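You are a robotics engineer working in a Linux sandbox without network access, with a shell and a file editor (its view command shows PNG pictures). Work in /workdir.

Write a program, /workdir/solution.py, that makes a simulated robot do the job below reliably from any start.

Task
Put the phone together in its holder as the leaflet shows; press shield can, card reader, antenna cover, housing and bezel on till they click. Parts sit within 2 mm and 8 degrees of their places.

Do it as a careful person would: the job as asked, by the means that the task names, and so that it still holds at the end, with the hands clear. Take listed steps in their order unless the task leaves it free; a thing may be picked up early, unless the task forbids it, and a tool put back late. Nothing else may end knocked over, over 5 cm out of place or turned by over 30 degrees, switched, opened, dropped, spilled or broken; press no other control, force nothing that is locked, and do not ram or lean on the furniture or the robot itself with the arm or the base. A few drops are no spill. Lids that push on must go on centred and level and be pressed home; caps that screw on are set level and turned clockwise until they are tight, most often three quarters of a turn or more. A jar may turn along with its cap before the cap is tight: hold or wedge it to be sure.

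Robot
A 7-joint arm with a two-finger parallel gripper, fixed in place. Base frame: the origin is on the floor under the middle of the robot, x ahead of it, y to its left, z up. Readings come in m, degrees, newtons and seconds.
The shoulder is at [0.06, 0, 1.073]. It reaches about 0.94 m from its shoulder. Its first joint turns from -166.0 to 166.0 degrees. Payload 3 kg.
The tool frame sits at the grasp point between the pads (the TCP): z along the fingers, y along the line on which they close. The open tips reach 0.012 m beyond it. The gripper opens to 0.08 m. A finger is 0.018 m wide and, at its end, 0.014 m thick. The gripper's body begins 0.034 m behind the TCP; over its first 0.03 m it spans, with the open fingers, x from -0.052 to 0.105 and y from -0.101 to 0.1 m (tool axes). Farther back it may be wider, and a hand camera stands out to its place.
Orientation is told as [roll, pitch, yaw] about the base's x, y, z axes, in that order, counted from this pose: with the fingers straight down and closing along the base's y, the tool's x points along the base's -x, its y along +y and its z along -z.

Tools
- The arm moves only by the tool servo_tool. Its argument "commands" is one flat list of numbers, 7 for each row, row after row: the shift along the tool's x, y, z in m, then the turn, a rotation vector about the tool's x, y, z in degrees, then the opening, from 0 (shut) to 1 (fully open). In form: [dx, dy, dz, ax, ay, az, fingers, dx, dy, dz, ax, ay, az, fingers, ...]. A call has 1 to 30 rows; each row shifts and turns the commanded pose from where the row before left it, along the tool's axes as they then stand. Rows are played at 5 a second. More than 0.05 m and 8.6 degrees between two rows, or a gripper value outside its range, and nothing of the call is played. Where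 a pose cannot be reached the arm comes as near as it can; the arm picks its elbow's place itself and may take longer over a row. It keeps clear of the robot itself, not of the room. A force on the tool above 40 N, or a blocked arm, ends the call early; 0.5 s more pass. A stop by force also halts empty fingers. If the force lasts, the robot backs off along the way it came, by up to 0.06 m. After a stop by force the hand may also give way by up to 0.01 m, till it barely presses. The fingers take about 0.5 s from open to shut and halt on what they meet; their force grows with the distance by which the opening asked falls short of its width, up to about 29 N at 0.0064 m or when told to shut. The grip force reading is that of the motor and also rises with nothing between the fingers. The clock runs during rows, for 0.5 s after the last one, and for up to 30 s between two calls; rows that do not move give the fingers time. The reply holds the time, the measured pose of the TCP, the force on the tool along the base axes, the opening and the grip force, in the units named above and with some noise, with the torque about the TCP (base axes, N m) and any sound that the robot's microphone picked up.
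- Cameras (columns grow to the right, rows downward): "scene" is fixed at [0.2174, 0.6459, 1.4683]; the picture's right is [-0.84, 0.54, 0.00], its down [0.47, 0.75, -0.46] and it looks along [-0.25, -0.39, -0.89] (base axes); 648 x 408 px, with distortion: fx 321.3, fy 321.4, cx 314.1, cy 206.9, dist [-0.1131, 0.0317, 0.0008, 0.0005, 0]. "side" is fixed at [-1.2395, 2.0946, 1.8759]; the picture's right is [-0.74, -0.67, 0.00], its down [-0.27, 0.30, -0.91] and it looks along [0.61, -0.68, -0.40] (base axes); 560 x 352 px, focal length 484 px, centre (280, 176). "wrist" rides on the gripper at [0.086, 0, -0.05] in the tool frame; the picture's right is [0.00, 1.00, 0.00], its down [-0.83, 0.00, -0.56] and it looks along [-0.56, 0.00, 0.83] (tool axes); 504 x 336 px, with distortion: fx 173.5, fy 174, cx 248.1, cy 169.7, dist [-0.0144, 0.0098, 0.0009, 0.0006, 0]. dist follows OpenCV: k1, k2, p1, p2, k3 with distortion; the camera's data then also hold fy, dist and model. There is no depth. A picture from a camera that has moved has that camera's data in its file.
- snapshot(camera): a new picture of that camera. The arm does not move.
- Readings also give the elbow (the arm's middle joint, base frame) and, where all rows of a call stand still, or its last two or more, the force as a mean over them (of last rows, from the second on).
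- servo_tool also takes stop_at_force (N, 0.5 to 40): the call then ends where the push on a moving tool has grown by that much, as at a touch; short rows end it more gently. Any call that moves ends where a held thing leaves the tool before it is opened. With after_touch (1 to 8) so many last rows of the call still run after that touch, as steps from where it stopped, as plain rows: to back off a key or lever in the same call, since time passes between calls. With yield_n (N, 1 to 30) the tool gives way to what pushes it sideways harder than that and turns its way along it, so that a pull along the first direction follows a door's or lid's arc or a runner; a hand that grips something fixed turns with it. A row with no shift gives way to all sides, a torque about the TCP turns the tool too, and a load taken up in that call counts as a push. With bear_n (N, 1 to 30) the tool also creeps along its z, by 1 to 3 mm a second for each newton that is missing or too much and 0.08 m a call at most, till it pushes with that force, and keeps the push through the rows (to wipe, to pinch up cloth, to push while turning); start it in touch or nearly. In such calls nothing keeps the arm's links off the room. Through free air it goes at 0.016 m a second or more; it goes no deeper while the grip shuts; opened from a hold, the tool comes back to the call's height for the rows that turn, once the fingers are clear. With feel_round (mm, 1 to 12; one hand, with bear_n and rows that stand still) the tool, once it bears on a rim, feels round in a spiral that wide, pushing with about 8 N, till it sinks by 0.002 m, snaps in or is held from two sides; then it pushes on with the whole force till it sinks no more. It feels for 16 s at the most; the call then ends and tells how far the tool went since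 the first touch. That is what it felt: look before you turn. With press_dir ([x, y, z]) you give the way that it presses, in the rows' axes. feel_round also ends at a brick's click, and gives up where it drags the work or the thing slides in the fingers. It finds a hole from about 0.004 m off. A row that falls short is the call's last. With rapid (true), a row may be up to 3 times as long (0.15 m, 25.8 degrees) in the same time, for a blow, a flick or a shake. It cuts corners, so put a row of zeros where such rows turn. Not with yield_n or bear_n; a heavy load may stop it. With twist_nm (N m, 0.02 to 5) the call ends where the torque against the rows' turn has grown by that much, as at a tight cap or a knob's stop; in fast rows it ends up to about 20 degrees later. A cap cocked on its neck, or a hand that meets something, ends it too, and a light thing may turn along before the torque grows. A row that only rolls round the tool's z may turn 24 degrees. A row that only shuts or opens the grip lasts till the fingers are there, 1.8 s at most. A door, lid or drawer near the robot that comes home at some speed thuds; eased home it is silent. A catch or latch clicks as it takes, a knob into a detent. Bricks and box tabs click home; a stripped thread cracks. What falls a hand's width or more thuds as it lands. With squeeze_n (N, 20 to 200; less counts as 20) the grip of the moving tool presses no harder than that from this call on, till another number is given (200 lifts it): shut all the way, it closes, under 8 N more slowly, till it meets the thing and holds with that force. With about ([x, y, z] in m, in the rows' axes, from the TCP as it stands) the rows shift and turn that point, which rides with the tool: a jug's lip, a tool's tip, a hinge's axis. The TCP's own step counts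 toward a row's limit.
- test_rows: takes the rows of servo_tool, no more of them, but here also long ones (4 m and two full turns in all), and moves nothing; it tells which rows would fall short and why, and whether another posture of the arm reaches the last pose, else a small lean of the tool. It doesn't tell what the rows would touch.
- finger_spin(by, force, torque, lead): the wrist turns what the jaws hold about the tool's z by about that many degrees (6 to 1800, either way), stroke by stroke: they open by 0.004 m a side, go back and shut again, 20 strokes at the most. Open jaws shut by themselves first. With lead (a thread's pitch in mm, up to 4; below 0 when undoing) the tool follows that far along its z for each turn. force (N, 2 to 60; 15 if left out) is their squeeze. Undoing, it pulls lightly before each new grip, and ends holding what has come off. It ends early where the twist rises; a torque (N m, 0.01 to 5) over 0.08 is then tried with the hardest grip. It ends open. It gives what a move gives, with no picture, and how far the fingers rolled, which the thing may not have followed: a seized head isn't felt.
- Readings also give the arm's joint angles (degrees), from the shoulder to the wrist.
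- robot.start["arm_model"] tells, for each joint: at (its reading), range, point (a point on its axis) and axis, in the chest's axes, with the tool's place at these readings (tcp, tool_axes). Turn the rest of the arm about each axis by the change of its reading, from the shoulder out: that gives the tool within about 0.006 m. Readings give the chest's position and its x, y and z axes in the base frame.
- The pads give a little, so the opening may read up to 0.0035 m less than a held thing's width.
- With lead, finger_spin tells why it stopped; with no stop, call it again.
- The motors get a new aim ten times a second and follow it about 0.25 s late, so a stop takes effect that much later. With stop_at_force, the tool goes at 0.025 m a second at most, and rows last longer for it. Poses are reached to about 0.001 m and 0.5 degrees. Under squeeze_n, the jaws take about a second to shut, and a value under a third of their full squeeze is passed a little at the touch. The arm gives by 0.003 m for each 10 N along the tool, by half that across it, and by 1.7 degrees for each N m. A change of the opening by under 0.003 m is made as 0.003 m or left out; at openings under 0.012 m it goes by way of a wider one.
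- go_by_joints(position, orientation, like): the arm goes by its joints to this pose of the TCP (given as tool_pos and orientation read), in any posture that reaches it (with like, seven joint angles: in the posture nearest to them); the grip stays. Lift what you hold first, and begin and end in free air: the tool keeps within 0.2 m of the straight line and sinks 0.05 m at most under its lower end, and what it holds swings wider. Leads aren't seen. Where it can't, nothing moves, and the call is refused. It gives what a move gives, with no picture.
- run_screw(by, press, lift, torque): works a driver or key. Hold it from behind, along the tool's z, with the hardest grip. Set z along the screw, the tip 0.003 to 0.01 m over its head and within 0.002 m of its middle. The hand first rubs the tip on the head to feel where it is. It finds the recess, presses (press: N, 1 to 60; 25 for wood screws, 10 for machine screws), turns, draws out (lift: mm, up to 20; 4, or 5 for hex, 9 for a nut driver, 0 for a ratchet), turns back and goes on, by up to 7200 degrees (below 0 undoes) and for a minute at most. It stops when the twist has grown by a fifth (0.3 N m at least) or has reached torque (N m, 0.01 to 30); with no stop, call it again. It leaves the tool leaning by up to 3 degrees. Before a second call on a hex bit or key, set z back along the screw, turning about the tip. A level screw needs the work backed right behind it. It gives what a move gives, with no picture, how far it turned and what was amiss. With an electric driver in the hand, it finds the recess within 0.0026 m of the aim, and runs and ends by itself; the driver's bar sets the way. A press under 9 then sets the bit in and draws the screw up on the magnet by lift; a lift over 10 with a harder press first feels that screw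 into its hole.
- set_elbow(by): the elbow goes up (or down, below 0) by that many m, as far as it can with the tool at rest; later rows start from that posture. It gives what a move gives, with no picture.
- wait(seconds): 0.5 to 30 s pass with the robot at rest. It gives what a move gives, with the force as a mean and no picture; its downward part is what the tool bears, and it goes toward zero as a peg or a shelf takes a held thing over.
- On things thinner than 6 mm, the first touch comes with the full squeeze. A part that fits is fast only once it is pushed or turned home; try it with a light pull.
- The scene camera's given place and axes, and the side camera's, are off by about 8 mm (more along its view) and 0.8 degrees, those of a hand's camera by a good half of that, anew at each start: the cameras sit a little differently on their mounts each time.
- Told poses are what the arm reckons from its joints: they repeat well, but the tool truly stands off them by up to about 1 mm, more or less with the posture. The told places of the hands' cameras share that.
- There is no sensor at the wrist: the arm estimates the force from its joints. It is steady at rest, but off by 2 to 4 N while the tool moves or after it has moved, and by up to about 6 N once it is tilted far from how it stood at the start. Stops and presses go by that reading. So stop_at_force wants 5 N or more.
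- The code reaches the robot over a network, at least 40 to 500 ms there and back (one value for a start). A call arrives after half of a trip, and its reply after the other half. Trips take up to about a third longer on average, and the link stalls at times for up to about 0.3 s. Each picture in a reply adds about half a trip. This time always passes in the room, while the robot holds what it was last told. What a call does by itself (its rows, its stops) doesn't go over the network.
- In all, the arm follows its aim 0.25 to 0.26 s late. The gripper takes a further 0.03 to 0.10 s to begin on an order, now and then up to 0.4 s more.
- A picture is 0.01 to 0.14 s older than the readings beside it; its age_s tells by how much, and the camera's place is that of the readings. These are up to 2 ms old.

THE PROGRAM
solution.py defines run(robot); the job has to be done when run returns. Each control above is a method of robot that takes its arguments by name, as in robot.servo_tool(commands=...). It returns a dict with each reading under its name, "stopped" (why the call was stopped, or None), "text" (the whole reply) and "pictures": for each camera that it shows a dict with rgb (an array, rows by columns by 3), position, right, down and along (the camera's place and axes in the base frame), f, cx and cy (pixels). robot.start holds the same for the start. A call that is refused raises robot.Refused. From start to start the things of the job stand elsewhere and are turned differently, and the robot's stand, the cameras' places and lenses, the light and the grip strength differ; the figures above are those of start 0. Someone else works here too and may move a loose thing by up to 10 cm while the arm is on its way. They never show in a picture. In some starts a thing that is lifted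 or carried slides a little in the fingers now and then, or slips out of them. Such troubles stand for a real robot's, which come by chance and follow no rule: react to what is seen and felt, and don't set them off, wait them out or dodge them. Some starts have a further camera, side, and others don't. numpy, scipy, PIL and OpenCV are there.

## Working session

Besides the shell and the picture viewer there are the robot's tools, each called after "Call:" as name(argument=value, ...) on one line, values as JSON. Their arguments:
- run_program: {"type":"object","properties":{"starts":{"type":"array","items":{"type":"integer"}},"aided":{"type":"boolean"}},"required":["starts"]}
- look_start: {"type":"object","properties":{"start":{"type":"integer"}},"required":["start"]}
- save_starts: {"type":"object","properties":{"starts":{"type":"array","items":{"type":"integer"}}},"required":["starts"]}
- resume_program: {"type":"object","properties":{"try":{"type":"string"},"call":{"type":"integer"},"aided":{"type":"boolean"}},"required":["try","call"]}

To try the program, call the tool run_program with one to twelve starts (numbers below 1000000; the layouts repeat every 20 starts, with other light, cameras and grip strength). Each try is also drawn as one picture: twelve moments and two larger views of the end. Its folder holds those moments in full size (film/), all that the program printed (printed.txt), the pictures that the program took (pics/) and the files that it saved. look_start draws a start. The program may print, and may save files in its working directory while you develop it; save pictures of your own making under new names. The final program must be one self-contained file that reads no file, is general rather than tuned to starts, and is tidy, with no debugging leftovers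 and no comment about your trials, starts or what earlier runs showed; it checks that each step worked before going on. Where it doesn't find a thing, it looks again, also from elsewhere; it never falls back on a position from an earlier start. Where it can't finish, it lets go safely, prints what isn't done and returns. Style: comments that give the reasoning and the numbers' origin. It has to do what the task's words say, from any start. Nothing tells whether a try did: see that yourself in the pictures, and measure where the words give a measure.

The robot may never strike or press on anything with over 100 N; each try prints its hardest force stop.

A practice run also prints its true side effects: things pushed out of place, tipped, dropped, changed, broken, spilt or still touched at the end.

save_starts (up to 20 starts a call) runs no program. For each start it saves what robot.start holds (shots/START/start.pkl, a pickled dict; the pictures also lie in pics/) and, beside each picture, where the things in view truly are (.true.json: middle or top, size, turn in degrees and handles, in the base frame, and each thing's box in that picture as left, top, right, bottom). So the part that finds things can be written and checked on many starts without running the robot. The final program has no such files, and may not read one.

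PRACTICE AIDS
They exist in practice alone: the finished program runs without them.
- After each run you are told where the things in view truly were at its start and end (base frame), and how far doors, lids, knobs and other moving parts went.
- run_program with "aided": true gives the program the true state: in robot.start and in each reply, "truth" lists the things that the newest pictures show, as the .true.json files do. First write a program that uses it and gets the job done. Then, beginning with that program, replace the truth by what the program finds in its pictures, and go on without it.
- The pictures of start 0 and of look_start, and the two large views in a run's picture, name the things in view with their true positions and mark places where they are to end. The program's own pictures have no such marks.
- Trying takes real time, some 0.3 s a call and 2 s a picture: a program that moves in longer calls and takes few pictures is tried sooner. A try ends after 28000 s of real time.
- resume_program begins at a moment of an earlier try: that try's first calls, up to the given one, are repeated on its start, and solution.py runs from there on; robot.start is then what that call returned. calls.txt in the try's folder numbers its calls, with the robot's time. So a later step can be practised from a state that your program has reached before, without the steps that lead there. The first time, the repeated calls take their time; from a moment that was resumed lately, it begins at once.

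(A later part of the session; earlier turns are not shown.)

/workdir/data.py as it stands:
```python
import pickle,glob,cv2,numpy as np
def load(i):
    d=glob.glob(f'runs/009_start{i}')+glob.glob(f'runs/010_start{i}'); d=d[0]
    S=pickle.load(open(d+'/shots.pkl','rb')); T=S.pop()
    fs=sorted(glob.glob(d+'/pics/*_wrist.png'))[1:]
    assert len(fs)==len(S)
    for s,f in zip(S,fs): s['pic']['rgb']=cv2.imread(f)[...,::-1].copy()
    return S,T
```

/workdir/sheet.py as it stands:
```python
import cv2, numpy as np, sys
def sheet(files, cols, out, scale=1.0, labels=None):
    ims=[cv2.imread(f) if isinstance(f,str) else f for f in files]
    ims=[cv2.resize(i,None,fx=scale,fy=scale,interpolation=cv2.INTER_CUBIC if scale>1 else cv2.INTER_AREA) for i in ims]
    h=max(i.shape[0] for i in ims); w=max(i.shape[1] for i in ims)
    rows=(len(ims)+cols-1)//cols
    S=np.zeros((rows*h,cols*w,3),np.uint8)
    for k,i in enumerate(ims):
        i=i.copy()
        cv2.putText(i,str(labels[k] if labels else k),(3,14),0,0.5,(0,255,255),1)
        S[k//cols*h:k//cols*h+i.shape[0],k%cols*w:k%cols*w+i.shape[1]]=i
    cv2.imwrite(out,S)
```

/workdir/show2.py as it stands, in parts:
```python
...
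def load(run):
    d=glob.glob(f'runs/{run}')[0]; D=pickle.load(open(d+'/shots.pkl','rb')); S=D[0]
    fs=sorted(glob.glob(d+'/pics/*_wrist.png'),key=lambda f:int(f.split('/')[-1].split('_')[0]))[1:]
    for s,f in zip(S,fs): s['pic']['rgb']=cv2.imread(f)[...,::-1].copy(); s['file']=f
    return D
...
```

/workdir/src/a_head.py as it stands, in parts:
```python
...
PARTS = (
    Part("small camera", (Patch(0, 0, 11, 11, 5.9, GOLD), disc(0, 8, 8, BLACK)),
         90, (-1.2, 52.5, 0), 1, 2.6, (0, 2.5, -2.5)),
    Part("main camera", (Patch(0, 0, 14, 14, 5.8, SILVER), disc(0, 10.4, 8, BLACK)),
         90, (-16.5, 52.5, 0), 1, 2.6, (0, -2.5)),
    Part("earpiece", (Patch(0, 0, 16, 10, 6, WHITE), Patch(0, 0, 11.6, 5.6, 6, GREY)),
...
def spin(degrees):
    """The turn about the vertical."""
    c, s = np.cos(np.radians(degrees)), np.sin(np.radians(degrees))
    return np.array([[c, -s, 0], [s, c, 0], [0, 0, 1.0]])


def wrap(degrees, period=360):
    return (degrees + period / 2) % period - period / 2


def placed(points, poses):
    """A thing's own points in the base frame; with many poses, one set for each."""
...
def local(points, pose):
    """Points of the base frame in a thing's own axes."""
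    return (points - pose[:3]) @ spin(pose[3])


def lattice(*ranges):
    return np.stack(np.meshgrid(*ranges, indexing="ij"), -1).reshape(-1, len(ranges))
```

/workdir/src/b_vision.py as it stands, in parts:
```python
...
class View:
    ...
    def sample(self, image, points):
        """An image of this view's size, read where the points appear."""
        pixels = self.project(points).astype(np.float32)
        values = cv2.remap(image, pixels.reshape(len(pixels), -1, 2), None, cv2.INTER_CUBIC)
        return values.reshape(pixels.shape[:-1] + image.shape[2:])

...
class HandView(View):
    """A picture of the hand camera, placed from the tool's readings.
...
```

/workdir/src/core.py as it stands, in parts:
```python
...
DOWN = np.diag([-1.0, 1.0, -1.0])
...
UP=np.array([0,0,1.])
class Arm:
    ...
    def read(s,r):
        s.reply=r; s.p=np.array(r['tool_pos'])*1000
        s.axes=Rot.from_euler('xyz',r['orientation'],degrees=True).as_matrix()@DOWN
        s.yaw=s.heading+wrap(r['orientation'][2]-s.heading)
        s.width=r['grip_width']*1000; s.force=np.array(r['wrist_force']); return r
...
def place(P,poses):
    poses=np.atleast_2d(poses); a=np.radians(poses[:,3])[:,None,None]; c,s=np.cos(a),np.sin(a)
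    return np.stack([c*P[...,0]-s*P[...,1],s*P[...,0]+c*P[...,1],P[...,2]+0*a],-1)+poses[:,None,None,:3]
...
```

```bash
cd /workdir; cat t4.py; python t4.py; cat runs/010_start5/solution.py | sed -n '/^def run/,$p'
```

```text
import pickle,numpy as np
np.set_printoptions(suppress=True,linewidth=200,precision=2)
D={**pickle.load(open('sv0.pkl','rb')),**pickle.load(open('sv1.pkl','rb'))}
names=list(dict.fromkeys(k[1] for k in D))
for nm in names:
    tr=[];fa=[];miss=[];rank=[]
    for n in range(20):
        true,c,per=D[n,nm]; ok=[np.hypot(*(q[:2]-true[:2]))<2.5 and abs((q[3]-true[3]+per/2)%per-per/2)<6 for q,e,k in c]
        if not any(ok): miss.append((n,[(round(e,2),round(k,2),round(float(np.hypot(*(q[:2]-true[:2]))))) for q,e,k in c[:1]])); continue
        i=ok.index(True); rank.append(i); tr.append(c[i][1:]); f=[x[1:] for x,o in zip(c,ok) if not o and np.hypot(*(x[0][:2]-true[:2]))>3]
        fa.append(max(f,key=lambda x:x[0]*x[1]))
    tr=np.array(tr);fa=np.array(fa)
    print('%-14s'%nm,'rank',max(rank),'true min',tr.min(0),'prod',np.sort(tr.prod(1))[:3],'false prod',np.sort(fa.prod(1))[-3:],'ratio',np.sort(tr.prod(1)/np.maximum(fa.prod(1),.01))[:3],miss)
small camera   rank 2 true min [1.56 0.39] prod [0.8  0.92 0.96] false prod [0.91 0.93 1.13] ratio [1.21 1.21 1.27] [(6, [(np.float64(2.51), np.float64(0.43), 340)])]
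main camera    rank 1 true min [1.92 0.57] prod [1.4  1.5  1.56] false prod [1.14 1.15 1.21] ratio [1.29 1.43 1.46] [(7, [(np.float64(2.36), np.float64(0.44), 322)])]
earpiece       rank 0 true min [2.06 0.6 ] prod [1.25 2.   2.11] false prod [1.69 1.7  1.82] ratio [0.86 1.33 1.48] [(9, [(np.float64(2.26), np.float64(0.67), 231)])]
charging port  rank 1 true min [1.62 0.51] prod [1.26 1.3  1.34] false prod [0.76 0.84 0.84] ratio [1.76 1.9  2.01] []
loudspeaker    rank 1 true min [1.65 0.67] prod [1.26 1.5  1.52] false prod [1.24 1.27 1.71] ratio [1.18 1.35 1.51] []
haptic motor   rank 2 true min [1.7  0.49] prod [0.92 1.16 1.36] false prod [0.89 0.89 0.94] ratio [1.09 1.6  1.69] []
antenna cover  rank 0 true min [1.49 0.63] prod [1.11 1.15 1.16] false prod [0.69 0.69 0.76] ratio [1.82 1.87 2.11] [(7, [(np.float64(1.94), np.float64(0.7), 3)])]
main board     rank 0 true min [1.77 0.73] prod [1.43 1.5  1.55] false prod [0.9  0.91 0.91] ratio [2.07 2.12 2.14] []
shield can     rank 1 true min [1.69 0.24] prod [0.44 0.58 1.  ] false prod [0.78 0.81 0.88] ratio [0.73 0.81 1.42] []
card reader    rank 1 true min [1.88 0.62] prod [1.21 1.24 1.28] false prod [0.92 0.94 0.94] ratio [1.68 1.69 1.77] []
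pouch battery  rank 0 true min [2.08 0.69] prod [1.67 1.7  1.71] false prod [1.2  1.28 1.31] ratio [1.37 1.46 1.5 ] []
back housing   rank 0 true min [2.23 0.83] prod [1.99 2.   2.01] false prod [1.34 1.47 1.6 ] ratio [1.45 1.54 1.55] []
camera bezel   rank 0 true min [1.54 0.58] prod [0.97 0.99 1.18] false prod [0.81 0.86 1.04] ratio [2.   2.05 2.1 ] []
def run(robot):
    import json
    A = Arm(robot)
    T={t['name']:t for t in robot.start['truth']}
    def snap(tag):
        for t in A.snap(tag)['truth']: T[t['name']]=t
        del A.shots[-1]['pic']['rgb']
    c=np.mean([t['centre'] for n,t in T.items() if n!='phone leaflet'],0)
    az=np.degrees(np.arctan2(c[1],c[0]))
    if 'phone frame' not in T:
        A.go([c[0]*.9,c[1]*.9,1.0],Rrpy([0,0,az]),hold=1); snap('first')
    f=T['phone frame']; c=np.array(f['centre']); a=np.radians(f['yaw']); ex=np.array([np.cos(a),np.sin(a),0]); ey=np.array([-np.sin(a),np.cos(a),0])
    y0=f['yaw']+90; cur=[0]
    def view(x,y,h,dy,tag,back=0.086):
        R=Rrpy([0,0,y0+dy]); p=c+ex*x+ey*y-R[:,0]*back; p[2]=0.747+h-0.05
        if abs(dy-cur[0])>170: A.go((A.p+p)/2,Rrpy([0,0,y0+(dy+cur[0])/2]),hold=0)
        cur[0]=dy
        A.go(p,R,hold=2); snap(tag)
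    view(0,-0.12,0.28,0,'over')
    view(0,0,0.17,0,'cal',0)
    view(0,-0.01,0.115,0,'cal')
    view(0,0,0.115,-90,'cal',0)
    view(0,-0.01,0.115,-90,'cal')
    for x in(-0.24,-0.12,0,0.12): view(x,-0.07,0.14,-90,'survey')
    view(0,0,0.115,0,'cal',0)
    view(0,0,0.115,90,'cal',0)
    view(0,-0.01,0.115,90,'cal')
    for x in(0.24,0.12,0,-0.12): view(x,0.06,0.14,90,'survey')
    view(0,0,0.115,170,'cal',0)
    view(0,-0.01,0.115,170,'cal')
    view(0,0,0.115,90,'cal',0.04)
    T0=dict(T)
    for n,t in sorted(T0.items(),key=lambda kv:(np.array(kv[1]['centre'])-c)@ex):
        if n in('work tray','phone leaflet','phone frame'): continue
        q=np.array(T[n]['centre'])-c
        view(q@ex,min(q@ey,0.05),0.112,0 if q@ey<0 else 90,'close '+n)
    A.go([A.p[0],A.p[1],0.95],A.R)
    A.shots.append(T0)
    A.save()
```

```bash
cd /workdir; cat > t6.py <<'E'
import pickle,numpy as np
exec(open('src/a_head.py').read())
np.set_printoptions(suppress=True,linewidth=200,precision=2)
D={**pickle.load(open('sv0.pkl','rb')),**pickle.load(open('sv1.pkl','rb'))}
CAL=pickle.load(open('cal20b.pkl','rb'))
P={p.name:p for p in PARTS}
def inside(q,p,pose,g=3): return (np.abs(local(q[:3],pose)[:2])<p.size/2+g).all()
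for n in range(20):
    c=sorted([(e*k,nm,tuple(q),e,k) for nm in P for q,e,k in D[n,nm][1]],reverse=True); got={}
    for s,nm,q,e,k in c:
        q=np.array(q)
        if nm in got or any(inside(q,P[o],g[0]) or inside(g[0],P[nm],q) for o,g in got.items()): continue
        got[nm]=(q,e,k)
    bad=[(nm,local(got[nm][0][:3],CAL[n][1])[:2].round(),local(D[n,nm][0][:3],CAL[n][1])[:2].round(),round(got[nm][1],2),round(got[nm][2],2)) if nm in got else nm for nm in P if nm not in got or np.hypot(*(got[nm][0][:2]-D[n,nm][0][:2]))>2.5 or abs(wrap(got[nm][0][3]-D[n,nm][0][3],P[nm].period))>6]
    rest=[(round(s,2),nm,local(np.array(q[:3]),CAL[n][1])[:2].round()) for s,nm,q,e,k in c if not any(inside(np.array(q),P[o],g[0]) or inside(g[0],P[nm],np.array(q)) for o,g in got.items())][:2]
    print(n,bad,'| unexplained',rest)
E
python t6.py | sed 's/np.float64//g; s/array//g'
```

```text
0 [] | unexplained [((0.67), 'antenna cover', ([ 194., -102.])), ((0.29), 'shield can', ([ 205., -106.]))]
1 [] | unexplained [((0.7), 'shield can', ([ 205., -102.])), ((0.44), 'antenna cover', ([ 192., -101.]))]
2 [] | unexplained [((0.73), 'shield can', ([ 205., -102.])), ((0.25), 'antenna cover', ([116., 165.]))]
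3 [] | unexplained [((0.34), 'card reader', ([ 209., -102.])), ((0.0), 'antenna cover', ([ 58., 172.]))]
4 [] | unexplained [((0.81), 'shield can', ([ 205., -102.])), ((0.34), 'antenna cover', ([ 192., -102.]))]
5 [] | unexplained [((0.78), 'shield can', ([ 205., -102.])), ((0.46), 'antenna cover', ([ 195., -101.]))]
6 ['small camera'] | unexplained [((0.77), 'shield can', ([ 201., -101.])), ((0.04), 'antenna cover', ([-123.,  172.]))]
7 [('main camera', ([206., -53.]), ([207., -56.]), (1.17), (0.42)), ('antenna cover', ([ -38., -113.]), ([ -35., -113.]), (1.94), (0.7))] | unexplained [((0.26), 'antenna cover', ([ 196., -101.])), ((-1.25), 'antenna cover', ([-222.,  -30.]))]
8 [] | unexplained [((0.52), 'antenna cover', ([ 196., -103.])), ((0.51), 'antenna cover', ([ 191., -103.]))]
9 ['earpiece'] | unexplained [((0.17), 'charging port', ([ 207., -101.])), ((0.04), 'antenna cover', ([ 195., -102.]))]
10 [] | unexplained [((0.75), 'shield can', ([ 205., -101.])), ((0.52), 'antenna cover', ([ 193., -102.]))]
11 [('shield can', ([ 205., -102.]), ([ 149., -116.]), (1.75), (0.41))] | unexplained [((0.58), 'shield can', ([ 149., -116.])), ((0.42), 'antenna cover', ([-46., 170.]))]
12 [] | unexplained [((0.32), 'antenna cover', ([ 195., -102.])), ((0.31), 'shield can', ([ 206., -106.]))]
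13 [] | unexplained [((0.77), 'shield can', ([ 206., -103.])), ((0.32), 'charging port', ([ 210., -101.]))]
14 [] | unexplained [((0.79), 'shield can', ([ 205., -102.])), ((0.49), 'charging port', ([ 207., -101.]))]
15 [] | unexplained [((0.69), 'shield can', ([ 205., -102.])), ((0.51), 'antenna cover', ([ 195., -101.]))]
16 [] | unexplained [((0.34), 'antenna cover', ([ 195., -102.])), ((0.05), 'charging port', ([ 209., -101.]))]
17 [] | unexplained [((0.76), 'shield can', ([ 206., -102.])), ((0.26), 'antenna cover', ([-40., 158.]))]
18 [] | unexplained [((0.76), 'antenna cover', ([ 195., -102.])), ((0.36), 'card reader', ([ 209., -102.]))]
19 [] | unexplained [((0.67), 'shield can', ([ 205., -102.])), ((0.29), 'antenna cover', ([ 195., -101.]))]
```

```bash
cd /workdir; cat > t7.py <<'E'
import time,pickle,sys
exec(open('src/a_head.py').read()+open('src/b_vision.py').read()+open('src/b_survey.py').read())
from data import load
from sheet import sheet
CAL=pickle.load(open('cal20b.pkl','rb')); ims=[];lab=[]
def rect(v,pose,z,half=22,k=5):
    g=np.arange(-half,half,1/k); pts=lattice(g,g,[z]).reshape(len(g),len(g),3)
    return np.clip(v.sample(v.rgb,placed(pts,pose))*1.3,0,255).astype(np.uint8).transpose(1,0,2)[::-1,:,::-1]
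for n,nm in [(0,'shield can'),(3,'shield can'),(6,'shield can'),(11,'shield can'),(12,'shield can'),(17,'shield can'),(7,'antenna cover'),(9,'earpiece'),(6,'small camera'),(0,'small camera'),(0,'main camera'),(0,'earpiece')]:
    S,T=load(n); m,fr=CAL[n]; s=[s for s in S if s['tag']=='close '+nm][0]; v=HandView(s['pic'],s['p']*1000,s['R'],m)
    t=T[nm]; true=np.array([t['centre'][0]*1000,t['centre'][1]*1000,fr[2],t['yaw']])
    ims.append(rect(v,true,4.4,30 if 'ant' in nm else 22,110/(30 if 'ant' in nm else 22))); lab.append(f'{n} {nm}')
sheet(ims,6,'v/a.png',1,lab)
E
python t7.py
```

```text
(no output)
```

View /workdir/v/a.png

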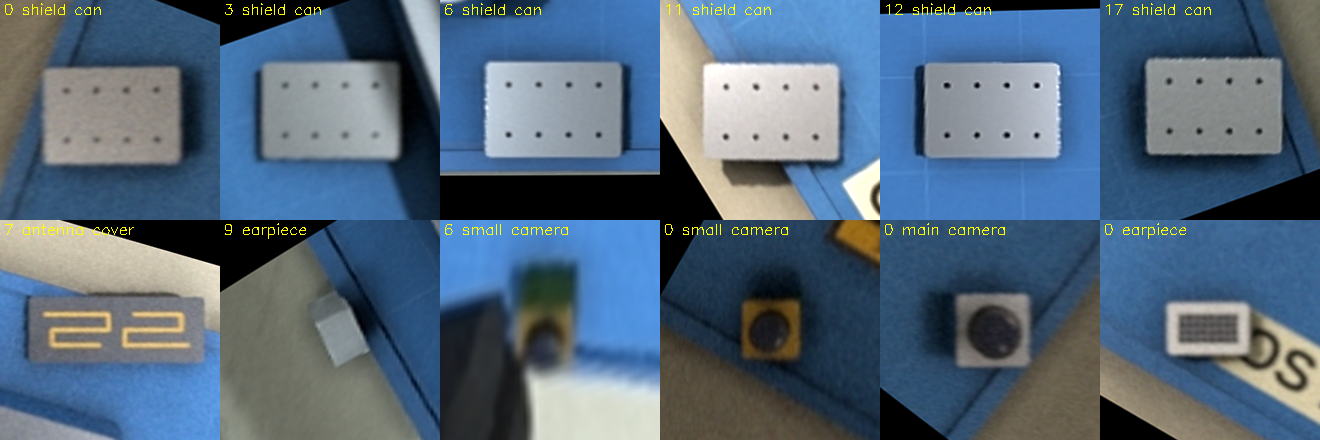

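```bash
cd /workdir; grep -h -o "stopped in row[^]]*" runs/016_start8/printed.txt | sed 's/row [0-9]*/row N/; s/[0-9.]\+/#/g' | sort | uniq -c | sort -rn | head -5; grep -h "  mat " runs/016_start8/printed.txt | cut -c1-150; grep -h -A12 SHORT runs/*/printed.txt | head -30 | cut -c1-400; python - <<'E'
import pickle
s=pickle.load(open('shots/6/start.pkl','rb')); print(s.keys()); print(s['arm_model']); print(s['text'][:1500])
E
```

```text
     30 stopped in row N: the force on the tool changed by as much as was asked; the commanded pose now lies on the row's line, as far along as the tool got"
      5 stopped in row N: the force on the tool passed its limit at # N (the readings are from after the stop); the commanded pose is now the measured one'
      1 stopped in row N: the force on the tool changed by as much as was asked; the commanded pose now lies on the row's line, as far along as the tool got
  mat 0.4 True [1.  1.7 2. ] (array([ -0.25,   0.12, -12.5 ]), array([0.09, 0.11, 0.25]))
  mat 0.3 True [0.  0.8 1.5] (array([ -0.08,   0.02, -12.4 ]), array([0.  , 0.  , 0.15]))
  mat 0.3 True [-0.1  2.   0.4] (array([  0.15,  -0.08, -12.4 ]), array([0.  , 0.  , 0.35]))
  mat 0.3 True [ 1.3 -0.1  0.3] (array([ -0.23,  -0.4 , -12.4 ]), array([-0.09,  0.18,  0.25]))
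  mat 0.5 True [-0.7 -0.4  2.6] (array([ -0.07,   0.55, -12.6 ]), array([-0.14,  0.  ,  0.1 ]))
  mat 0.2 True [-0.5  0.   2.7] (array([ -0.1,  -0.1, -12.3]), array([ 0.  ,  0.  , -0.05]))
  mat 0.2 True [-0.4 -0.4  1.3] (array([  0.45,  -0.48, -12.3 ]), array([ 0.  ,  0.  , -0.02]))
  mat 0.2 True [-0.2 -0.4  1. ] (array([ -0.08,   0.33, -12.3 ]), array([-0.14,  0.28, -0.09]))
  mat 0.3 True [-1.  -1.2  1.8] (array([ -0.25,   0.08, -12.4 ]), array([-0.21,  0.23, -0.19]))
  mat 0.7 True [0.7 0.6 1.4] (array([ -0.25,  -0.22, -12.8 ]), array([-0.43,  0.63,  0.25]))
  mat 0.5 True [-0.3  1.4  1.8] (array([ -0.5 ,   0.08, -12.6 ]), array([-0.5 ,  0.92, -0.04]))
  mat 0.5 True [ 0.  -1.2  0.3] (array([ -1. ,  -0.4, -12.6]), array([-0.71,  0.84, -0.44]))
  mat 0.5 True [1.  0.7 1. ] (array([ -0.2 ,   0.88, -12.6 ]), array([-0.53,  0.87, -0.35]))
SHORT clock: 247.6
tool_pos: [0.7021, 0.485, 0.8094]
orientation: [0.0, 0.1, 2.4]
wrist_force: [-1.2, 0.7, 1.9]
moment: [-0.13, -0.2, 0.24]
grip_width: 0.023
finger_force: 0.1
joint angles: [37.3, 79.2, -0.8, 28.0, 0.9, 72.9, 34.4]
elbow: [0.32, 0.1959, 1.0509]
out of reach, approached as far as the arm can: row 18 (row 18: the arm is stretched; short by 0.015 m and 7.0 degrees)
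joints allow a turn about the tool's z of: [80.0, -250.0]
chest position: [0.0001, 0.0002, 1.073]
chest axes: [[1.0, 0.0, 0.0], [0.0, 1.0, 0.0], [0.0, 0.0, 1.0]]
SHORT clock: 248.7
tool_pos: [0.7022, 0.4851, 0.8097]
orientation: [0.0, 0.1, 2.1]
wrist_force: [-1.3, 0.7, 1.2]
moment: [-0.07, -0.21, 0.26]
grip_width: 0.023
finger_force: 0.0
joint angles: [37.3, 79.1, -0.9, 28.1, 1.0, 72.9, 34.8]
elbow: [0.3201, 0.1968, 1.052]
out of reach, approached as far as the arm can: row 1 (row 1: the arm is stretched; short by 0.015 m and 6.0 degrees)
joints allow a turn about the tool's z of: [80.0, -250.0]
chest position: [0.0001, 0.0002, 1.073]
chest axes: [[1.0, 0.0, 0.0], [0.0, 1.0, 0.0], [0.0, 0.0, 1.0]]
dict_keys(['stopped', 'text', 'clock', 'tool_pos', 'orientation', 'wrist_force', 'moment', 'grip_width', 'finger_force', 'joint angles', 'elbow', 'chest position', 'chest axes', 'pictures', 'arm_model'])
{'at': [26.71, -20.57, 1.33, 138.88, 0.53, 61.71, 27.71], 'range': [[-164.0, 164.0], [-99.0, 99.0], [-164.0, 164.0], [6.0, 174.0], [-164.0, 164.0], [-33.0, 179.0], [-209.0, 119.0]], 'point': [[0.06, 0.0, 0.0], [0.06, 0.0, 0.0], [-0.0392, -0.0499, 0.2958], [0.0289, -0.0135, 0.3248], [0.3625, 0.1625, 0.2153], [0.3625, 0.1625, 0.2153], [0.4404, 0.2034, 0.1083]], 'axis': [[0.0, 0.0, 1.0], [-0.4494, 0.8933, 0.0], [-0.3139, -0.1579, 0.9362], [-0.4688, 0.8833, -0.0082], [0.7795, 0.4093, -0.4743], [-0.4649, 0.8854, 0.0], [-0.0003, -0.0002, -1.0]], 'slides': [False, False, False, False, False, False, False], 'tcp': [0.4404, 0.2034, 0.0083], 'tool_axes': [[-1.0, 0.0001, 0.0003], [0.0001, 1.0, -0.0002], [-0.0003, -0.0002, -1.0]]}
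clock: 0.0
tool_pos: [0.4402, 0.2034, 1.0812]
orientation: [0.0, 0.0, 0.0]
wrist_force: [0.0, 0.0, 0.0]
moment: [0.0, 0.0, 0.0]
grip_width: 0.0799
finger_force: 0.1
joint angles: [26.7, -20.6, 1.3, 138.9, 0.5, 61.7, 27.7]
elbow: [0.0289, -0.013, 1.3979]
chest position: [0.0001, -0.0001, 1.073]
chest axes: [[1.0, 0.0, 0.0], [0.0, 1.0, 0.0], [0.0, 0.0, 1.0]]
```

```bash
cd /workdir; cat > src/c_arm.py <<'E'
# ---------------------------------------------------------------- the arm
TIPS = 12.1  # the fingertips lie this far beyond the TCP


class Trouble(Exception):
    """A step went otherwise than planned: time to look again."""


def attitude(heading, lean=0):
    """The tool's axes: the camera faces the heading, and a lean raises the camera's side."""
    return spin(heading) @ DOWN @ Rotation.from_euler("y", lean, degrees=True).as_matrix()


class Arm:
    """Moves are reckoned from the measured pose, so each makes up for the last one's lag."""

    def __init__(self, robot):
        self.robot, start = robot, robot.start
        self.shoulder = 1000 * (start["chest position"] + start["arm_model"]["point"][1] @ np.array(start["chest axes"]))
        self.opening, self.snaps = 80, 0
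        self.read(start)

    def read(self, reply):
        self.tcp = np.array(reply["tool_pos"]) * 1000
        self.axes = Rotation.from_euler("xyz", reply["orientation"], degrees=True).as_matrix() @ DOWN
        self.heading = self.unwound(self.tcp, np.degrees(np.arctan2(-self.axes[0, 1], self.axes[1, 1])))
        self.lean = np.degrees(np.arcsin(self.axes[2, 0]))
        self.width = reply["grip_width"] * 1000
        self.push = reply["wrist_force"][2]
        self.snaps += "snap" in reply["text"].partition("heard:")[2].partition("\n")[0]

    def bearing(self, point):
        x, y = point[:2] - self.shoulder[:2]
        return np.degrees(np.arctan2(y, x))

    def unwound(self, tcp, heading):
        """The heading, counted the way that the last joint can turn (-119 to 209 off the bearing)."""
        middle = self.bearing(tcp) + 45
        return middle + wrap(heading - middle)

    def turnable(self, tcp, heading):
        """The nearest heading that leaves the last joint 20 degrees to spare."""
        return np.clip(self.unwound(tcp, heading), self.bearing(tcp) - 99, self.bearing(tcp) + 189)

    def reaches(self, tcp, heading, lean=0):
        """The wrist lies 207 behind the TCP and 88 nearer; upper arm and forearm span 719."""
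        along, out = attitude(heading, lean)[:, 2], tcp - self.shoulder
        across = out - along * (out @ along)
        wrist = out - 207 * along - 88 * across / np.linalg.norm(across)
        return np.linalg.norm(wrist) < 708 and abs(wrap(self.turnable(tcp, heading) - heading)) < 0.01

    def play(self, rows, **options):
        """Plays rows of shift (mm) and turn; True where the touch that was asked for came."""
        for first in range(0, len(rows), 30):
            commands = [float(value) for row in rows[first:first + 30]
                        for value in (*np.divide(row[:3], 1000), *row[3:], np.clip(self.opening / 80, 0, 1))]
            reply = self.robot.servo_tool(commands=commands, **options)
            self.read(reply)
            if "as much as was asked" in (reply["stopped"] or ""):
                return True
            if reply["stopped"] or "out of reach" in reply["text"]:
                raise Trouble(reply["stopped"] or "the arm fell short")
        return False

    def move(self, tcp, heading=None, lean=0, step=40):
        """Straight to this place; without a heading the tool does not turn."""
        turn = np.zeros(2) if heading is None else np.array([self.unwound(tcp, heading) - self.heading, lean - self.lean])
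        count = int(max(np.linalg.norm(tcp - self.tcp) / step, np.abs(turn).sum() / 7.5)) + 1
        rows, axes = [], self.axes
        for share in np.arange(1, count + 1) / count:
            aim = axes if heading is None else attitude(*((self.heading, self.lean) + share * turn))
            rows.append([*(tcp - self.tcp) @ axes / count, *Rotation.from_matrix(axes.T @ aim).as_rotvec(degrees=True)])
            axes = aim
        self.play(rows + [[0] * 6])

    def rise(self, by, step=4):
        self.move(self.tcp + UP * by, step=step)

    def touch(self, expected, beyond=3, force=5):
        """Down till the tool touches, slowly near the TCP height expected; by how much it is higher."""
        fast = max(0, int((self.tcp[2] - expected - 4) / 2))
        slow = max(1, int((self.tcp[2] - expected + beyond - 2 * fast) / 0.5))
        self.play([[*-step * self.axes[2], 0, 0, 0] for step in [2] * fast + [0.5] * slow], stop_at_force=force)
        return self.tcp[2] - expected

    def grip(self, opening):
        """20 N is the least squeeze there is, and plenty for parts of a few grams."""
        self.opening = opening
        self.play([[0] * 6] * 3, squeeze_n=20)

    def press(self):
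        """From a touch, press harder till something snaps; the arm gives 0.3 mm per newton."""
        snaps, idle, sunk = self.snaps, self.push, 0
        while self.snaps == snaps and self.push - idle < 34 and sunk < 12:
            self.play([[*-0.5 * self.axes[2], 0, 0, 0]] * 3 + [[0] * 6])
            sunk += 1.5
        self.rise(sunk + 4)

    def view(self, mount):
        return HandView(self.robot.snapshot(camera="wrist")["pictures"]["wrist"], self.tcp, self.axes, mount)


E
cat > src/d_plan.py <<'E'
# ---------------------------------------------------------------- planning
def rim(x0, x1, y0, y1, z, step):
    """Points round a rectangle that lies across the tool."""
    points = lattice(np.linspace(x0, x1, int((x1 - x0) / step) + 2), np.linspace(y0, y1, int((y1 - y0) / step) + 2), [z])
    return points[np.isin(points[:, 0], (x0, x1)) | np.isin(points[:, 1], (y0, y1))]


# One finger, from its pad outward: 18 wide, 14 thick at the tip and 16 at 18 mm above it.
FINGER = np.concatenate([rim(-9, 9, 0, 14 + up / 9, TIPS - up, 3) for up in (0, 4, 8, 13, 17, 30, 44)])
BODY = np.concatenate([rim(-52, 45, -101, 101, -34, 10), rim(45, 105, -35, 35, -34, 10)])


@dataclass(frozen=True)
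class Grip:
    turn: float  # the heading, counted from the part's yaw: 0 and 180 close along its y
    shift: float  # of the fingers along the part's other axis
    lean: float
    gap: float  # between each open finger and the part

    @property
    def axis(self):
        return 1 - round(self.turn / 90) % 2

    @property
    def depth(self):
        """How far the fingers' lowest edge lies under the TCP."""
        return TIPS * np.cos(np.radians(self.lean)) + 9 * abs(np.sin(np.radians(self.lean)))

    def tool(self, pose):
        """TCP and heading with the fingertips level with the part's underside."""
        heading = pose[3] + self.turn
        # Leaning fingers hold with their low corner, so that goes near the part's middle.
        pad = attitude(heading, self.lean) @ (-7 * np.sign(self.lean), 0, TIPS)
        middle = placed(np.eye(3)[1 - self.axis] * self.shift, pose)
        return np.r_[middle[:2] - pad[:2], pose[2] + self.depth], heading


class Bench:
    """Where everything stands, and where that leaves room for the hand."""

    def __init__(self, arm, mat):
        self.arm = arm
        self.mat = mat  # its y points away from the robot
        self.frame = mat.copy()  # the phone frame's middle and yaw, at the mat's height
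        self.leaflet = np.r_[placed((0, 140, -MAT_THICKNESS), mat), mat[3]]  # as near as it can stand
        self.loose, self.fitted = {}, []

    def seat(self, part):
        return np.r_[placed(np.add(part.seat, DECK * UP), self.frame), self.frame[3]]

    def leaflet_gap(self, points):
        x, y, z = np.moveaxis(local(points, self.leaflet), -1, 0)
        lean = np.radians(LEAFLET_LEAN)
        # 10 mm are kept in hand for what the leaflet's place may be off.
        return np.maximum(z * np.sin(lean) - y * np.cos(lean), np.abs(x) - LEAFLET_HALF_WIDTH) - 10

    def room(self, points, part=None):
        """For each point, the gap to the nearest thing other than this part and the mat."""
        boxes = [(self.frame, PLATE, PLATE_TOP), (self.frame, PHONE, DECK)]
        boxes += [(self.seat(other), other.size, other.height) for other in self.fitted]
        boxes += [(pose, other.size, other.height) for other, pose in self.loose.items() if other != part]
        gaps = [self.leaflet_gap(points)]
        for pose, size, height in boxes:
            own = local(points, pose)
            beyond = np.c_[np.abs(own[:, :2]) - np.divide(size, 2), own[:, 2] - height]
            gaps.append(np.linalg.norm(np.maximum(beyond, 0), axis=1) + np.minimum(beyond.max(1), 0))
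        return np.min(gaps, 0)

    def clearance(self, tcp, heading, lean=0, opening=0, part=None):
        """The hand's least gap to anything at this pose; below 0 where the arm cannot get there."""
        if not self.arm.reaches(tcp, heading, lean):
            return -99
        finger = FINGER + (0, opening / 2, 0)
        hand = tcp + np.concatenate([BODY, finger, finger * (1, -1, 1)]) @ attitude(heading, lean).T
        return min(self.room(hand, part).min(), hand[:len(BODY), 2].min() - self.mat[2])

    def open_spot(self, tcp):
        """The nearest place at this height where the upright hand can turn freely."""
        # The body's corners sweep a circle of 114 mm.
        rearward = spin(self.leaflet[3])[:, 1]
        while self.leaflet_gap(tcp + UP * 34 + rearward * 114) < 5:
            tcp = tcp - rearward * 3
        while not self.arm.reaches(tcp, self.arm.bearing(tcp)):
            tcp = tcp - spin(self.arm.bearing(tcp))[:, 0] * 3
        return tcp

    def grip_room(self, part, pose, grip):
        return self.clearance(*grip.tool(pose), grip.lean, part.size[grip.axis] + 2 * grip.gap, part)

    def fits_seat(self, part, grip):
        """Whether the part, held like this, can go straight into its place."""
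        return (grip.lean == 0 and grip.axis == part.axis and grip.shift in part.shifts
                and self.arm.reaches(*grip.tool(self.seat(part))))

    def best_grip(self, part, pose):
        """The best grip and the pose (one of the part's look-alikes) it belongs to; None without room.

        Best is one that leads straight into the seat; then upright, centred, roomy and with little turning.
        """
        options = []
        for quarter, turn, lean, gap in itertools.product(range(0, 360, part.period), range(0, 360, 90),
                                                          (0, 15, -15, 28, 36), (4, 2.5, 1.5)):
            alike = pose + (0, 0, 0, quarter)
            end = part.size[round(turn / 90) % 2] / 2
            # With the finger's middle over the part's end, half of the pad still holds.
            for shift in {0, end / 2, -end / 2, end, -end, *part.shifts}:
                grip = Grip(turn, shift, lean, gap)
                tcp, heading = grip.tool(alike)
                cost = (part.shifts.index(shift) if self.fits_seat(part, grip) else 10 + 3 * abs(shift) / end)
                cost += abs(lean) / 5 + 4 - gap + abs(self.arm.unwound(tcp, heading) - self.arm.heading) / 200
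                if part.size[grip.axis] + 2 * gap <= 80:
                    options.append((cost, grip, alike))
        best, choice = np.inf, None
        for cost, grip, alike in sorted(options, key=lambda option: option[0]):
            if cost >= best:
                break
            room = self.grip_room(part, alike, grip)
            cost += 2 * max(0, 4 - room)
            if room > 1 and cost < best:
                best, choice = cost, (grip, alike)
        return choice

    def free_pose(self, part, grip):
        """Where the held part can be put down on the mat so as to be gripped well from there."""
        radius = np.hypot(*part.size) / 2
        spots = lattice(*(np.arange(-half + radius + 10, half - radius - 9, 8) for half in np.divide(MAT, 2)), [0])
        spots = placed(spots, self.mat)
        # A finger and its gaps need 25 mm all round; with that much, nearer is better.
        merit = np.minimum(self.room(spots, part), radius + 25) - np.linalg.norm(spots - self.arm.tcp, axis=1) / 50
        merit -= [np.linalg.norm(self.open_spot(spot + UP * TIPS) - spot - UP * TIPS) for spot in spots]
        poses = [np.r_[spots[merit.argmax()], self.arm.heading - grip.turn + wrap(turn)] for turn in range(0, 360, 30)]

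        def rank(pose):
            regrip = self.best_grip(part, pose)
            return (self.grip_room(part, pose, grip) < 3, not (regrip and self.fits_seat(part, regrip[0])),
                    abs(wrap(pose[3] + grip.turn - self.arm.heading)))

        return min(poses, key=rank)


E
cat > t8.py <<'E'
import time,pickle,sys
exec(''.join(open(f'src/{f}.py').read() for f in('a_head','b_vision','b_survey','c_arm','d_plan')))
from data import load
np.set_printoptions(suppress=True,linewidth=200,precision=1)
class R: pass
for n in range(20):
    S,T=load(n); r=R(); r.start=pickle.load(open(f'shots/{n}/start.pkl','rb')); a=Arm(r)
    P=lambda t,z=747:np.array([t['centre'][0]*1000,t['centre'][1]*1000,z,t['yaw']])
    B=Bench(a,P(T['phone frame'])); l=T['phone leaflet']; B.leaflet=np.r_[(np.array(l['centre'])*1000-spin(l['yaw'])[:,1]*96.5)[:2],740,l['yaw']]
    B.loose={p:P(T[p.name]) for p in PARTS}; out=[]; t0=time.time()
    for p in PARTS:
        g=B.best_grip(p,B.loose[p])
        if g is None: out.append(p.name+' NONE')
        else:
            room=B.grip_room(p,g[1],g[0]); d=B.fits_seat(p,g[0]); a.tcp,a.heading=g[0].tool(g[1])
            if not d or room<3 or g[0].gap<4 or g[0].shift!=p.shifts[0]:
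                s=f"{p.name[:7]} {'D' if d else 'aside'} sh{g[0].shift:g} l{g[0].lean} g{g[0].gap} r{room:.1f}"
                if not d:
                    q=B.free_pose(p,g[0]); g2=B.best_grip(p,q); s+=f' >{B.grip_room(p,q,g[0]):.0f},{B.fits_seat(p,g2[0])}'
                out.append(s)
        del B.loose[p]; B.fitted.append(p)
    print(n,round(B.mat[3]+90-a.bearing(B.mat)),round(time.time()-t0,1),' | '.join(out))
E
python t8.py
```

```text
0 -18 4.3 small c aside sh-2.5 l28 g4 r2.5 >7,True | chargin aside sh-4.5 l0 g4 r4.6 >13,True | camera  aside sh0 l0 g4 r27.6 >46,True
1 -27 2.5 chargin aside sh0 l0 g4 r11.8 >11,True | loudspe aside sh-4.5 l0 g4 r3.3 >12,True | haptic  aside sh0 l0 g4 r12.7 >14,True
2 -21 3.0 main ca aside sh0 l15 g4 r5.7 >6,True | chargin aside sh-4.5 l0 g4 r4.0 >16,True | main bo D sh0 l0 g1.5 r1.3 | shield  aside sh0 l0 g4 r5.5 >11,True
3 -10 3.5 main ca D sh0 l0 g4 r1.9 | earpiec aside sh-5 l0 g4 r1.7 >10,True | loudspe aside sh0 l0 g4 r7.0 >13,True | antenna D sh-5 l0 g1.5 r3.6 | main bo aside sh-3 l0 g4 r6.0 >10,True | shield  aside sh-6.75 l0 g4 r6.8 >12,True
4 -6 2.2 earpiec D sh0 l0 g1.5 r2.4 | chargin aside sh0 l0 g4 r3.1 >15,True | loudspe D sh-3 l0 g1.5 r1.1 | shield  aside sh0 l0 g4 r7.7 >10,True | pouch b aside sh0 l0 g4 r11.1 >24,True | camera  D sh-5 l0 g1.5 r3.7
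5 -19 3.2 earpiec aside sh0 l0 g4 r23.8 >20,True | chargin D sh0 l0 g2.5 r4.4 | haptic  D sh3.5 l0 g1.5 r2.9 | main bo D sh0 l0 g1.5 r3.2 | card re aside sh-4.25 l0 g4 r4.2 >11,False | camera  aside sh0 l0 g4 r46.1 >46,True
6 -23 3.1 small c aside sh0 l36 g4 r4.5 >-2,True | main camera NONE | antenna D sh-5 l0 g1.5 r4.2 | pouch b aside sh-13 l0 g4 r9.2 >11,True | camera  aside sh0 l0 g4 r30.6 >29,True
7 -14 3.9 chargin aside sh0 l15 g4 r16.6 >22,True | loudspe aside sh10 l0 g4 r20.8 >13,True | haptic  aside sh9 l0 g4 r2.3 >15,True | antenna aside sh0 l0 g4 r4.4 >14,True | shield  D sh-3 l0 g4 r5.9 | camera  aside sh0 l0 g4 r46.1 >46,True
8 -6 0.6 
9 -25 6.6 small c aside sh0 l-15 g4 r10.7 >12,True | main camera NONE | earpiece NONE | haptic motor NONE | main bo aside sh-11 l0 g4 r5.6 >6,True | shield  aside sh-13.5 l28 g4 r2.5 >9,True | card re aside sh2.5 l0 g4 r4.1 >11,True | pouch b aside sh12 l0 g4 r7.0 >11,True
10 -14 4.3 main camera NONE | chargin aside sh0 l0 g4 r10.1 >11,True | haptic motor NONE | card re aside sh0 l-15 g4 r6.9 >20,True | camera  aside sh0 l0 g4 r7.6 >8,True
11 -6 2.4 small c aside sh0 l-15 g4 r7.1 >4,True | card reader NONE | pouch b D sh0 l0 g1.5 r1.4
12 -24 1.7 loudspe aside sh-3 l0 g4 r4.5 >25,True | antenna D sh5 l0 g1.5 r1.9 | camera  aside sh5 l0 g4 r6.8 >7,True
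13 2 2.5 small c aside sh0 l-15 g4 r8.2 >6,True | chargin D sh3 l0 g4 r2.7 | main bo aside sh0 l0 g4 r7.6 >10,True
14 -21 4.8 small camera NONE | charging port NONE | antenna aside sh24 l0 g4 r6.5 >31,True | card re aside sh8 l0 g4 r4.2 >19,True | camera  aside sh0 l0 g4 r29.3 >32,True
15 -24 2.0 haptic  aside sh-9 l0 g4 r6.2 >7,True | card re aside sh0 l0 g4 r12.3 >11,True
16 -8 1.1 small c D sh2.5 l0 g4 r4.0 | camera  aside sh0 l0 g4 r7.4 >7,True
17 -13 2.8 main ca D sh-2.5 l0 g4 r4.0 | chargin D sh0 l0 g1.5 r3.7 | antenna aside sh-9 l0 g4 r3.6 >14,True | shield  aside sh-3 l0 g4 r4.4 >14,True | camera  aside sh-10 l0 g4 r2.9 >7,False
18 -21 3.0 earpiec aside sh5 l0 g4 r2.2 >8,True | chargin D sh3 l0 g4 r4.3 | loudspe aside sh0 l0 g4 r10.6 >10,True | main bo D sh-3 l0 g4 r5.7 | shield can NONE
19 -14 2.8 small c D sh2.5 l0 g4 r3.7 | earpiec D sh3 l0 g4 r4.1 | haptic motor NONE | main bo aside sh0 l0 g4 r5.5 >10,True | shield  aside sh6.75 l-15 g4 r2.0 >8,True
```

```bash
cd /workdir; cat > t9.py <<'E'
import time,pickle,sys
exec(''.join(open(f'src/{f}.py').read() for f in('a_head','b_vision','b_survey','c_arm','d_plan')))
from data import load
np.set_printoptions(suppress=True,linewidth=200,precision=1)
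class R: pass
for n,nm in [(6,'main camera'),(9,'main camera'),(9,'earpiece'),(9,'haptic motor'),(10,'main camera'),(10,'haptic motor'),(11,'card reader'),(14,'small camera'),(14,'charging port'),(18,'shield can'),(19,'haptic motor')]:
    S,T=load(n); r=R(); r.start=pickle.load(open(f'shots/{n}/start.pkl','rb')); a=Arm(r)
    P=lambda t,z=747:np.array([t['centre'][0]*1000,t['centre'][1]*1000,z,t['yaw']])
    B=Bench(a,P(T['phone frame'])); l=T['phone leaflet']; B.leaflet=np.r_[(np.array(l['centre'])*1000-spin(l['yaw'])[:,1]*96.5)[:2],740,l['yaw']]
    k=[p.name for p in PARTS].index(nm); p=PARTS[k]
    B.loose={p:P(T[p.name]) for p in PARTS[k:]}; B.fitted=list(PARTS[:k]); q=B.loose[p]
    print(n,nm,'mat',local(q[:3],B.mat)[:2],round(wrap(q[3]-B.mat[3])),'leaf',local(q[:3],B.leaflet)[:2],round(wrap(q[3]-B.leaflet[3])),'r',round(np.hypot(*(q[:2]-a.shoulder[:2]))),'az',round(wrap(q[3]-a.bearing(q))))
    for turn in range(0,360,90):
        o=[]
        for lean in(-15,0,15,28,36):
            g=Grip(turn,0,lean,1.5); tcp,h=g.tool(q); A=attitude(h,lean); f=FINGER+(0,p.size[g.axis]/2+1.5,0)
            o.append('%s%4.0f/%3.0f'%('R' if a.reaches(tcp,h,lean) else '-',B.room(tcp+BODY@A.T,p).min(),B.room(tcp+np.r_[f,f*(1,-1,1)]@A.T,p).min()))
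        print('    h',round(wrap(h-B.leaflet[3]-90)),'  '.join(o))
E
python t9.py
```

```text
6 main camera mat [-128.   109.6] 164 leaf [-171.2  -62.5] 155 r 852 az 46
    h 65 - -19/  5  - -29/  0  - -36/ -2  - -39/ -0  - -41/  1
    h 155 - -40/  2  - -26/  8  -  -5/ 13  -   3/ 10  R  -0/  8
    h -115 - -33/ -2  - -26/  0  - -18/  5  -  -9/  4  -  -4/  3
    h -25 -  11/ 13  -   3/  8  -  -6/  2  - -14/  4  - -19/  6
9 main camera mat [ 39.6 114.6] 131 leaf [ -1.7 -45.9] 134 r 745 az 23
    h 44 R -27/  6  R -38/  4  - -46/  0  - -56/  1  - -62/  2
    h 134 R -44/ -1  R -35/  2  R -25/  5  R -13/  2  R -15/  1
    h -136 - -45/  0  - -34/  4  - -24/  6  - -11/  3  - -15/  2
    h -46 R -28/  5  R -39/  2  R -47/ -1  - -57/  0  - -63/  1
9 earpiece mat [ -6.4 122.3] -120 leaf [-48.  -40.6] -117 r 768 az 129
    h 153 - -59/ 11  R -45/ 14  R -24/ 11  R  -6/ 12  R -15/  9
    h -117 - -52/  6  - -45/  7  - -37/  7  - -27/  7  - -22/  6
    h -27 R -17/ 11  R -29/ 14  - -38/ 11  - -49/ 12  - -55/ 13
    h 63 R -38/  7  R -48/  7  - -56/  6  - -64/  7  - -69/  8
9 haptic motor mat [58.7 37.5] 119 leaf [  21.4 -121.9] 122 r 665 az 10
    h 32 R   3/-15  R  11/-15  R  -1/-13  R  -4/-13  -  -6/-13
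    h 122 R  20/-13  R  11/ -7  R  -2/ -4  R  -6/ -7  R -15/ -7
    h -148 -   0/-13  -  11/-15  -   1/-15  -  -6/-13  -  -7/-13
    h -58 R  -7/ -4  R  11/ -7  R  16/-13  R   7/-10  R   1/ -9
10 main camera mat [ 99.  110.3] -154 leaf [140.9 -47.2] -146 r 604 az 114
    h 124 R -45/ 17  R -38/ 14  R -29/  9  R -18/ 11  R -12/ 13
    h -146 - -50/  3  - -36/  7  - -16/ 12  -  -0/ 11  -  -6/  9
    h -56 R -31/  9  R -42/ 14  R -49/ 17  R -59/ 18  R -64/ 16
    h 34 R -18/ 12  R -25/  7  R -34/  3  R -40/  5  R -46/  7
10 haptic motor mat [ 48.1 110.3] -136 leaf [ 90.5 -54.3] -128 r 608 az 127
    h 142 R -42/  0  R -28/  7  R -12/  9  R  -6/  6  R -11/  4
    h -128 - -38/ -3  - -31/  1  - -21/  3  - -10/  0  - -10/ -1
    h -38 R -15/  9  R -27/  7  R -35/  0  R -46/  1  R -51/  3
    h 52 R -24/  3  R -34/  1  R -42/ -3  R -52/ -2  R -57/ -1
11 card reader mat [ 55.2 107.5] 134 leaf [-70.  -76.5] 126 r 800 az 43
    h 36 R   6/ -2  -  -6/ -5  - -15/ -4  - -25/ -4  - -31/ -4
    h 126 - -19/  3  - -12/ 10  R  -3/ 12  R  -6/  9  R -11/  6
    h -144 - -24/ -4  - -10/ -5  -   6/ -2  -  -5/ -4  -  -9/ -5
    h -54 R  -7/ 12  - -16/ 10  - -23/  3  - -33/  5  - -38/  6
14 small camera mat [ 45.3 106.1] 102 leaf [153.6 -37.8] 105 r 721 az -2
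    h 15 R  -1/  7  R -10/  5  R -18/ -1  - -27/ -0  - -32/  1
    h 105 R -49/ -6  R -47/ -5  R -39/ -3  R -35/ -6  R -39/ -6
    h -165 R -60/ -1  R -48/  5  R -27/  7  R  -6/  4  R -15/  2
    h -75 R -40/ -3  R -46/ -5  R -49/ -6  R -50/ -5  R -54/ -5
14 charging port mat [-20.5 101.1] -170 leaf [ 88.2 -46.2] -167 r 735 az 81
    h 103 R -45/-13  R -39/-13  R -31/-12  R -30/-12  R -34/-12
    h -167 R -54/ -6  R -40/  0  R -19/  3  R  -6/ -1  R -15/ -2
    h -77 R -32/-12  - -40/-13  - -47/-13  - -54/-12  - -59/-12
    h 13 R  -7/  3  R  -8/  0  R -17/ -6  - -28/ -5  - -34/ -3
18 shield can mat [  21.9 -105.4] 141 leaf [  17.1 -305.3] 150 r 527 az 29
    h 60 R  24/-12  R  10/ -8  R  -3/ -5  R  -9/ -7  R -15/ -7
    h 150 R  -1/ -5  R  10/ -8  R  22/-13  R  30/-10  R  33/ -9
    h -120 -  -3/ -5  -  10/ -8  -  22/-12  -  30/-10  -  35/ -9
    h -30 R  24/-13  R  10/ -8  R   4/ -5  R  -6/ -7  R -15/ -7
19 haptic motor mat [58.7 34.6] 138 leaf [  58.1 -148.3] 141 r 532 az 41
    h 51 R   9/-14  R  11/-13  R  -2/ -9  R  -6/-10  R -13/-11
    h 141 R  14/-13  R  13/-11  R   6/ -8  R  -6/ -9  R -15/ -9
    h -129 -  -4/ -9  -  11/-13  -   9/-14  -   3/-12  -  -5/-11
    h -39 R  -7/ -8  R  11/-11  R  24/-13  R  17/-11  R   8/-10
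```

```bash
cd /workdir; python - <<'E'
from data import *
from scipy.spatial.transform import Rotation as Ro
for i in range(20):
    S,T=load(i); d=[];j3=[]
    for s in S:
        r=s['rep']; az=np.degrees(np.arctan2(r['tool_pos'][1],r['tool_pos'][0]-.06)); j=r['joint angles']
        d.append((az-r['orientation'][2]-j[6]+180)%360-180); j3.append(j[2])
    print(i,np.round([min(d),max(d),min(j3),max(j3)]),end=' | ')
E
```

```text
0 [-19.  12. -27.  29.] | 1 [-13.  19. -39.  21.] | 2 [-13.  12. -38.  23.] | 3 [-14.  15. -37.  25.] | 4 [-26.   6. -12.  39.] | 5 [-14.  12. -22.  22.] | 6 [-14.  14. -25.  22.] | 7 [-19.  12. -21.  29.] | 8 [-21.  13. -24.  30.] | 9 [ -5.  17. -32.   9.] | 10 [-21.   7. -22.  36.] | 11 [  1.  28. -49.  -1.] | 12 [-10.  18. -46.  16.] | 13 [-18.  13. -24.  28.] | 14 [-18.  14. -28.  28.] | 15 [-12.  17. -44.  22.] | 16 [-20.  11. -24.  33.] | 17 [-16.  16. -32.  27.] | 18 [-19.  14. -27.  29.] | 19 [-21.   8. -23.  34.] | 
```

```bash
cd /workdir; python - <<'E'
from data import *
rows=[]
for i in range(20):
    S,T=load(i); y0=T['phone frame']['yaw']+90
    for s in S:
        r=s['rep']; az=np.degrees(np.arctan2(r['tool_pos'][1],r['tool_pos'][0]-.06)); j=r['joint angles']; h=(r['orientation'][2]-az-45+180)%360-180+45
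        rows.append((h,j[6],j[2],j[4],np.hypot(r['tool_pos'][1],r['tool_pos'][0]-.06),(r['orientation'][2]-y0+45)%90-45,'out of reach' in r.get('text',''),i))
rows.sort(); np.set_printoptions(suppress=True,precision=2,linewidth=150)
print(np.array(rows[:16],float)); print(np.array(rows[-4:],float))
E
```

```text
[[-132.15  115.6   -29.3    26.5     0.64   -0.1     0.      1.  ]
 [-131.93  119.    -23.7    18.9     0.57   -0.2     0.     15.  ]
 [-131.84  115.    -29.6    24.6     0.57   -0.1     0.     12.  ]
 [-129.49  118.7   -20.6    15.2     0.52    0.1     0.      2.  ]
 [-129.35  115.7   -25.5    23.3     0.67    0.      0.      9.  ]
 [-126.58  116.7   -19.6    18.5     0.71    0.1     0.      6.  ]
 [-125.78  114.1   -20.7    18.6     0.64    0.      0.     14.  ]
 [-125.78  114.4   -20.1    18.1     0.64    0.      0.     18.  ]
 [-124.51  115.5   -16.     13.1     0.58    0.1     0.      0.  ]
 [-123.46  114.8   -16.1    14.9     0.69   -0.1     0.      5.  ]
 [-123.24  118.1   -11.1     7.3     0.51   -0.1     0.     19.  ]
 [-123.21  118.5    -9.6     6.6     0.51    0.1     0.     10.  ]
 [-123.03  105.4   -31.5    25.8     0.56   -0.1     0.      1.  ]
 [-121.25  103.4   -35.9    25.      0.49    0.      0.     12.  ]
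 [-120.91  104.3   -33.6    23.3     0.49    0.3     0.     15.  ]
 [-120.43  108.1   -22.6    17.6     0.55   -0.1     0.     17.  ]]
[[ 163.87 -141.2    36.4   -37.4     0.65   -9.7     0.      4.  ]
 [ 164.02 -164.6    -1.      1.      0.7   -10.      0.     11.  ]
 [ 171.26 -153.1    28.1   -27.6     0.6   -10.      0.     13.  ]
 [ 172.34 -157.5    26.1   -26.5     0.69   -9.9     0.     13.  ]]
```

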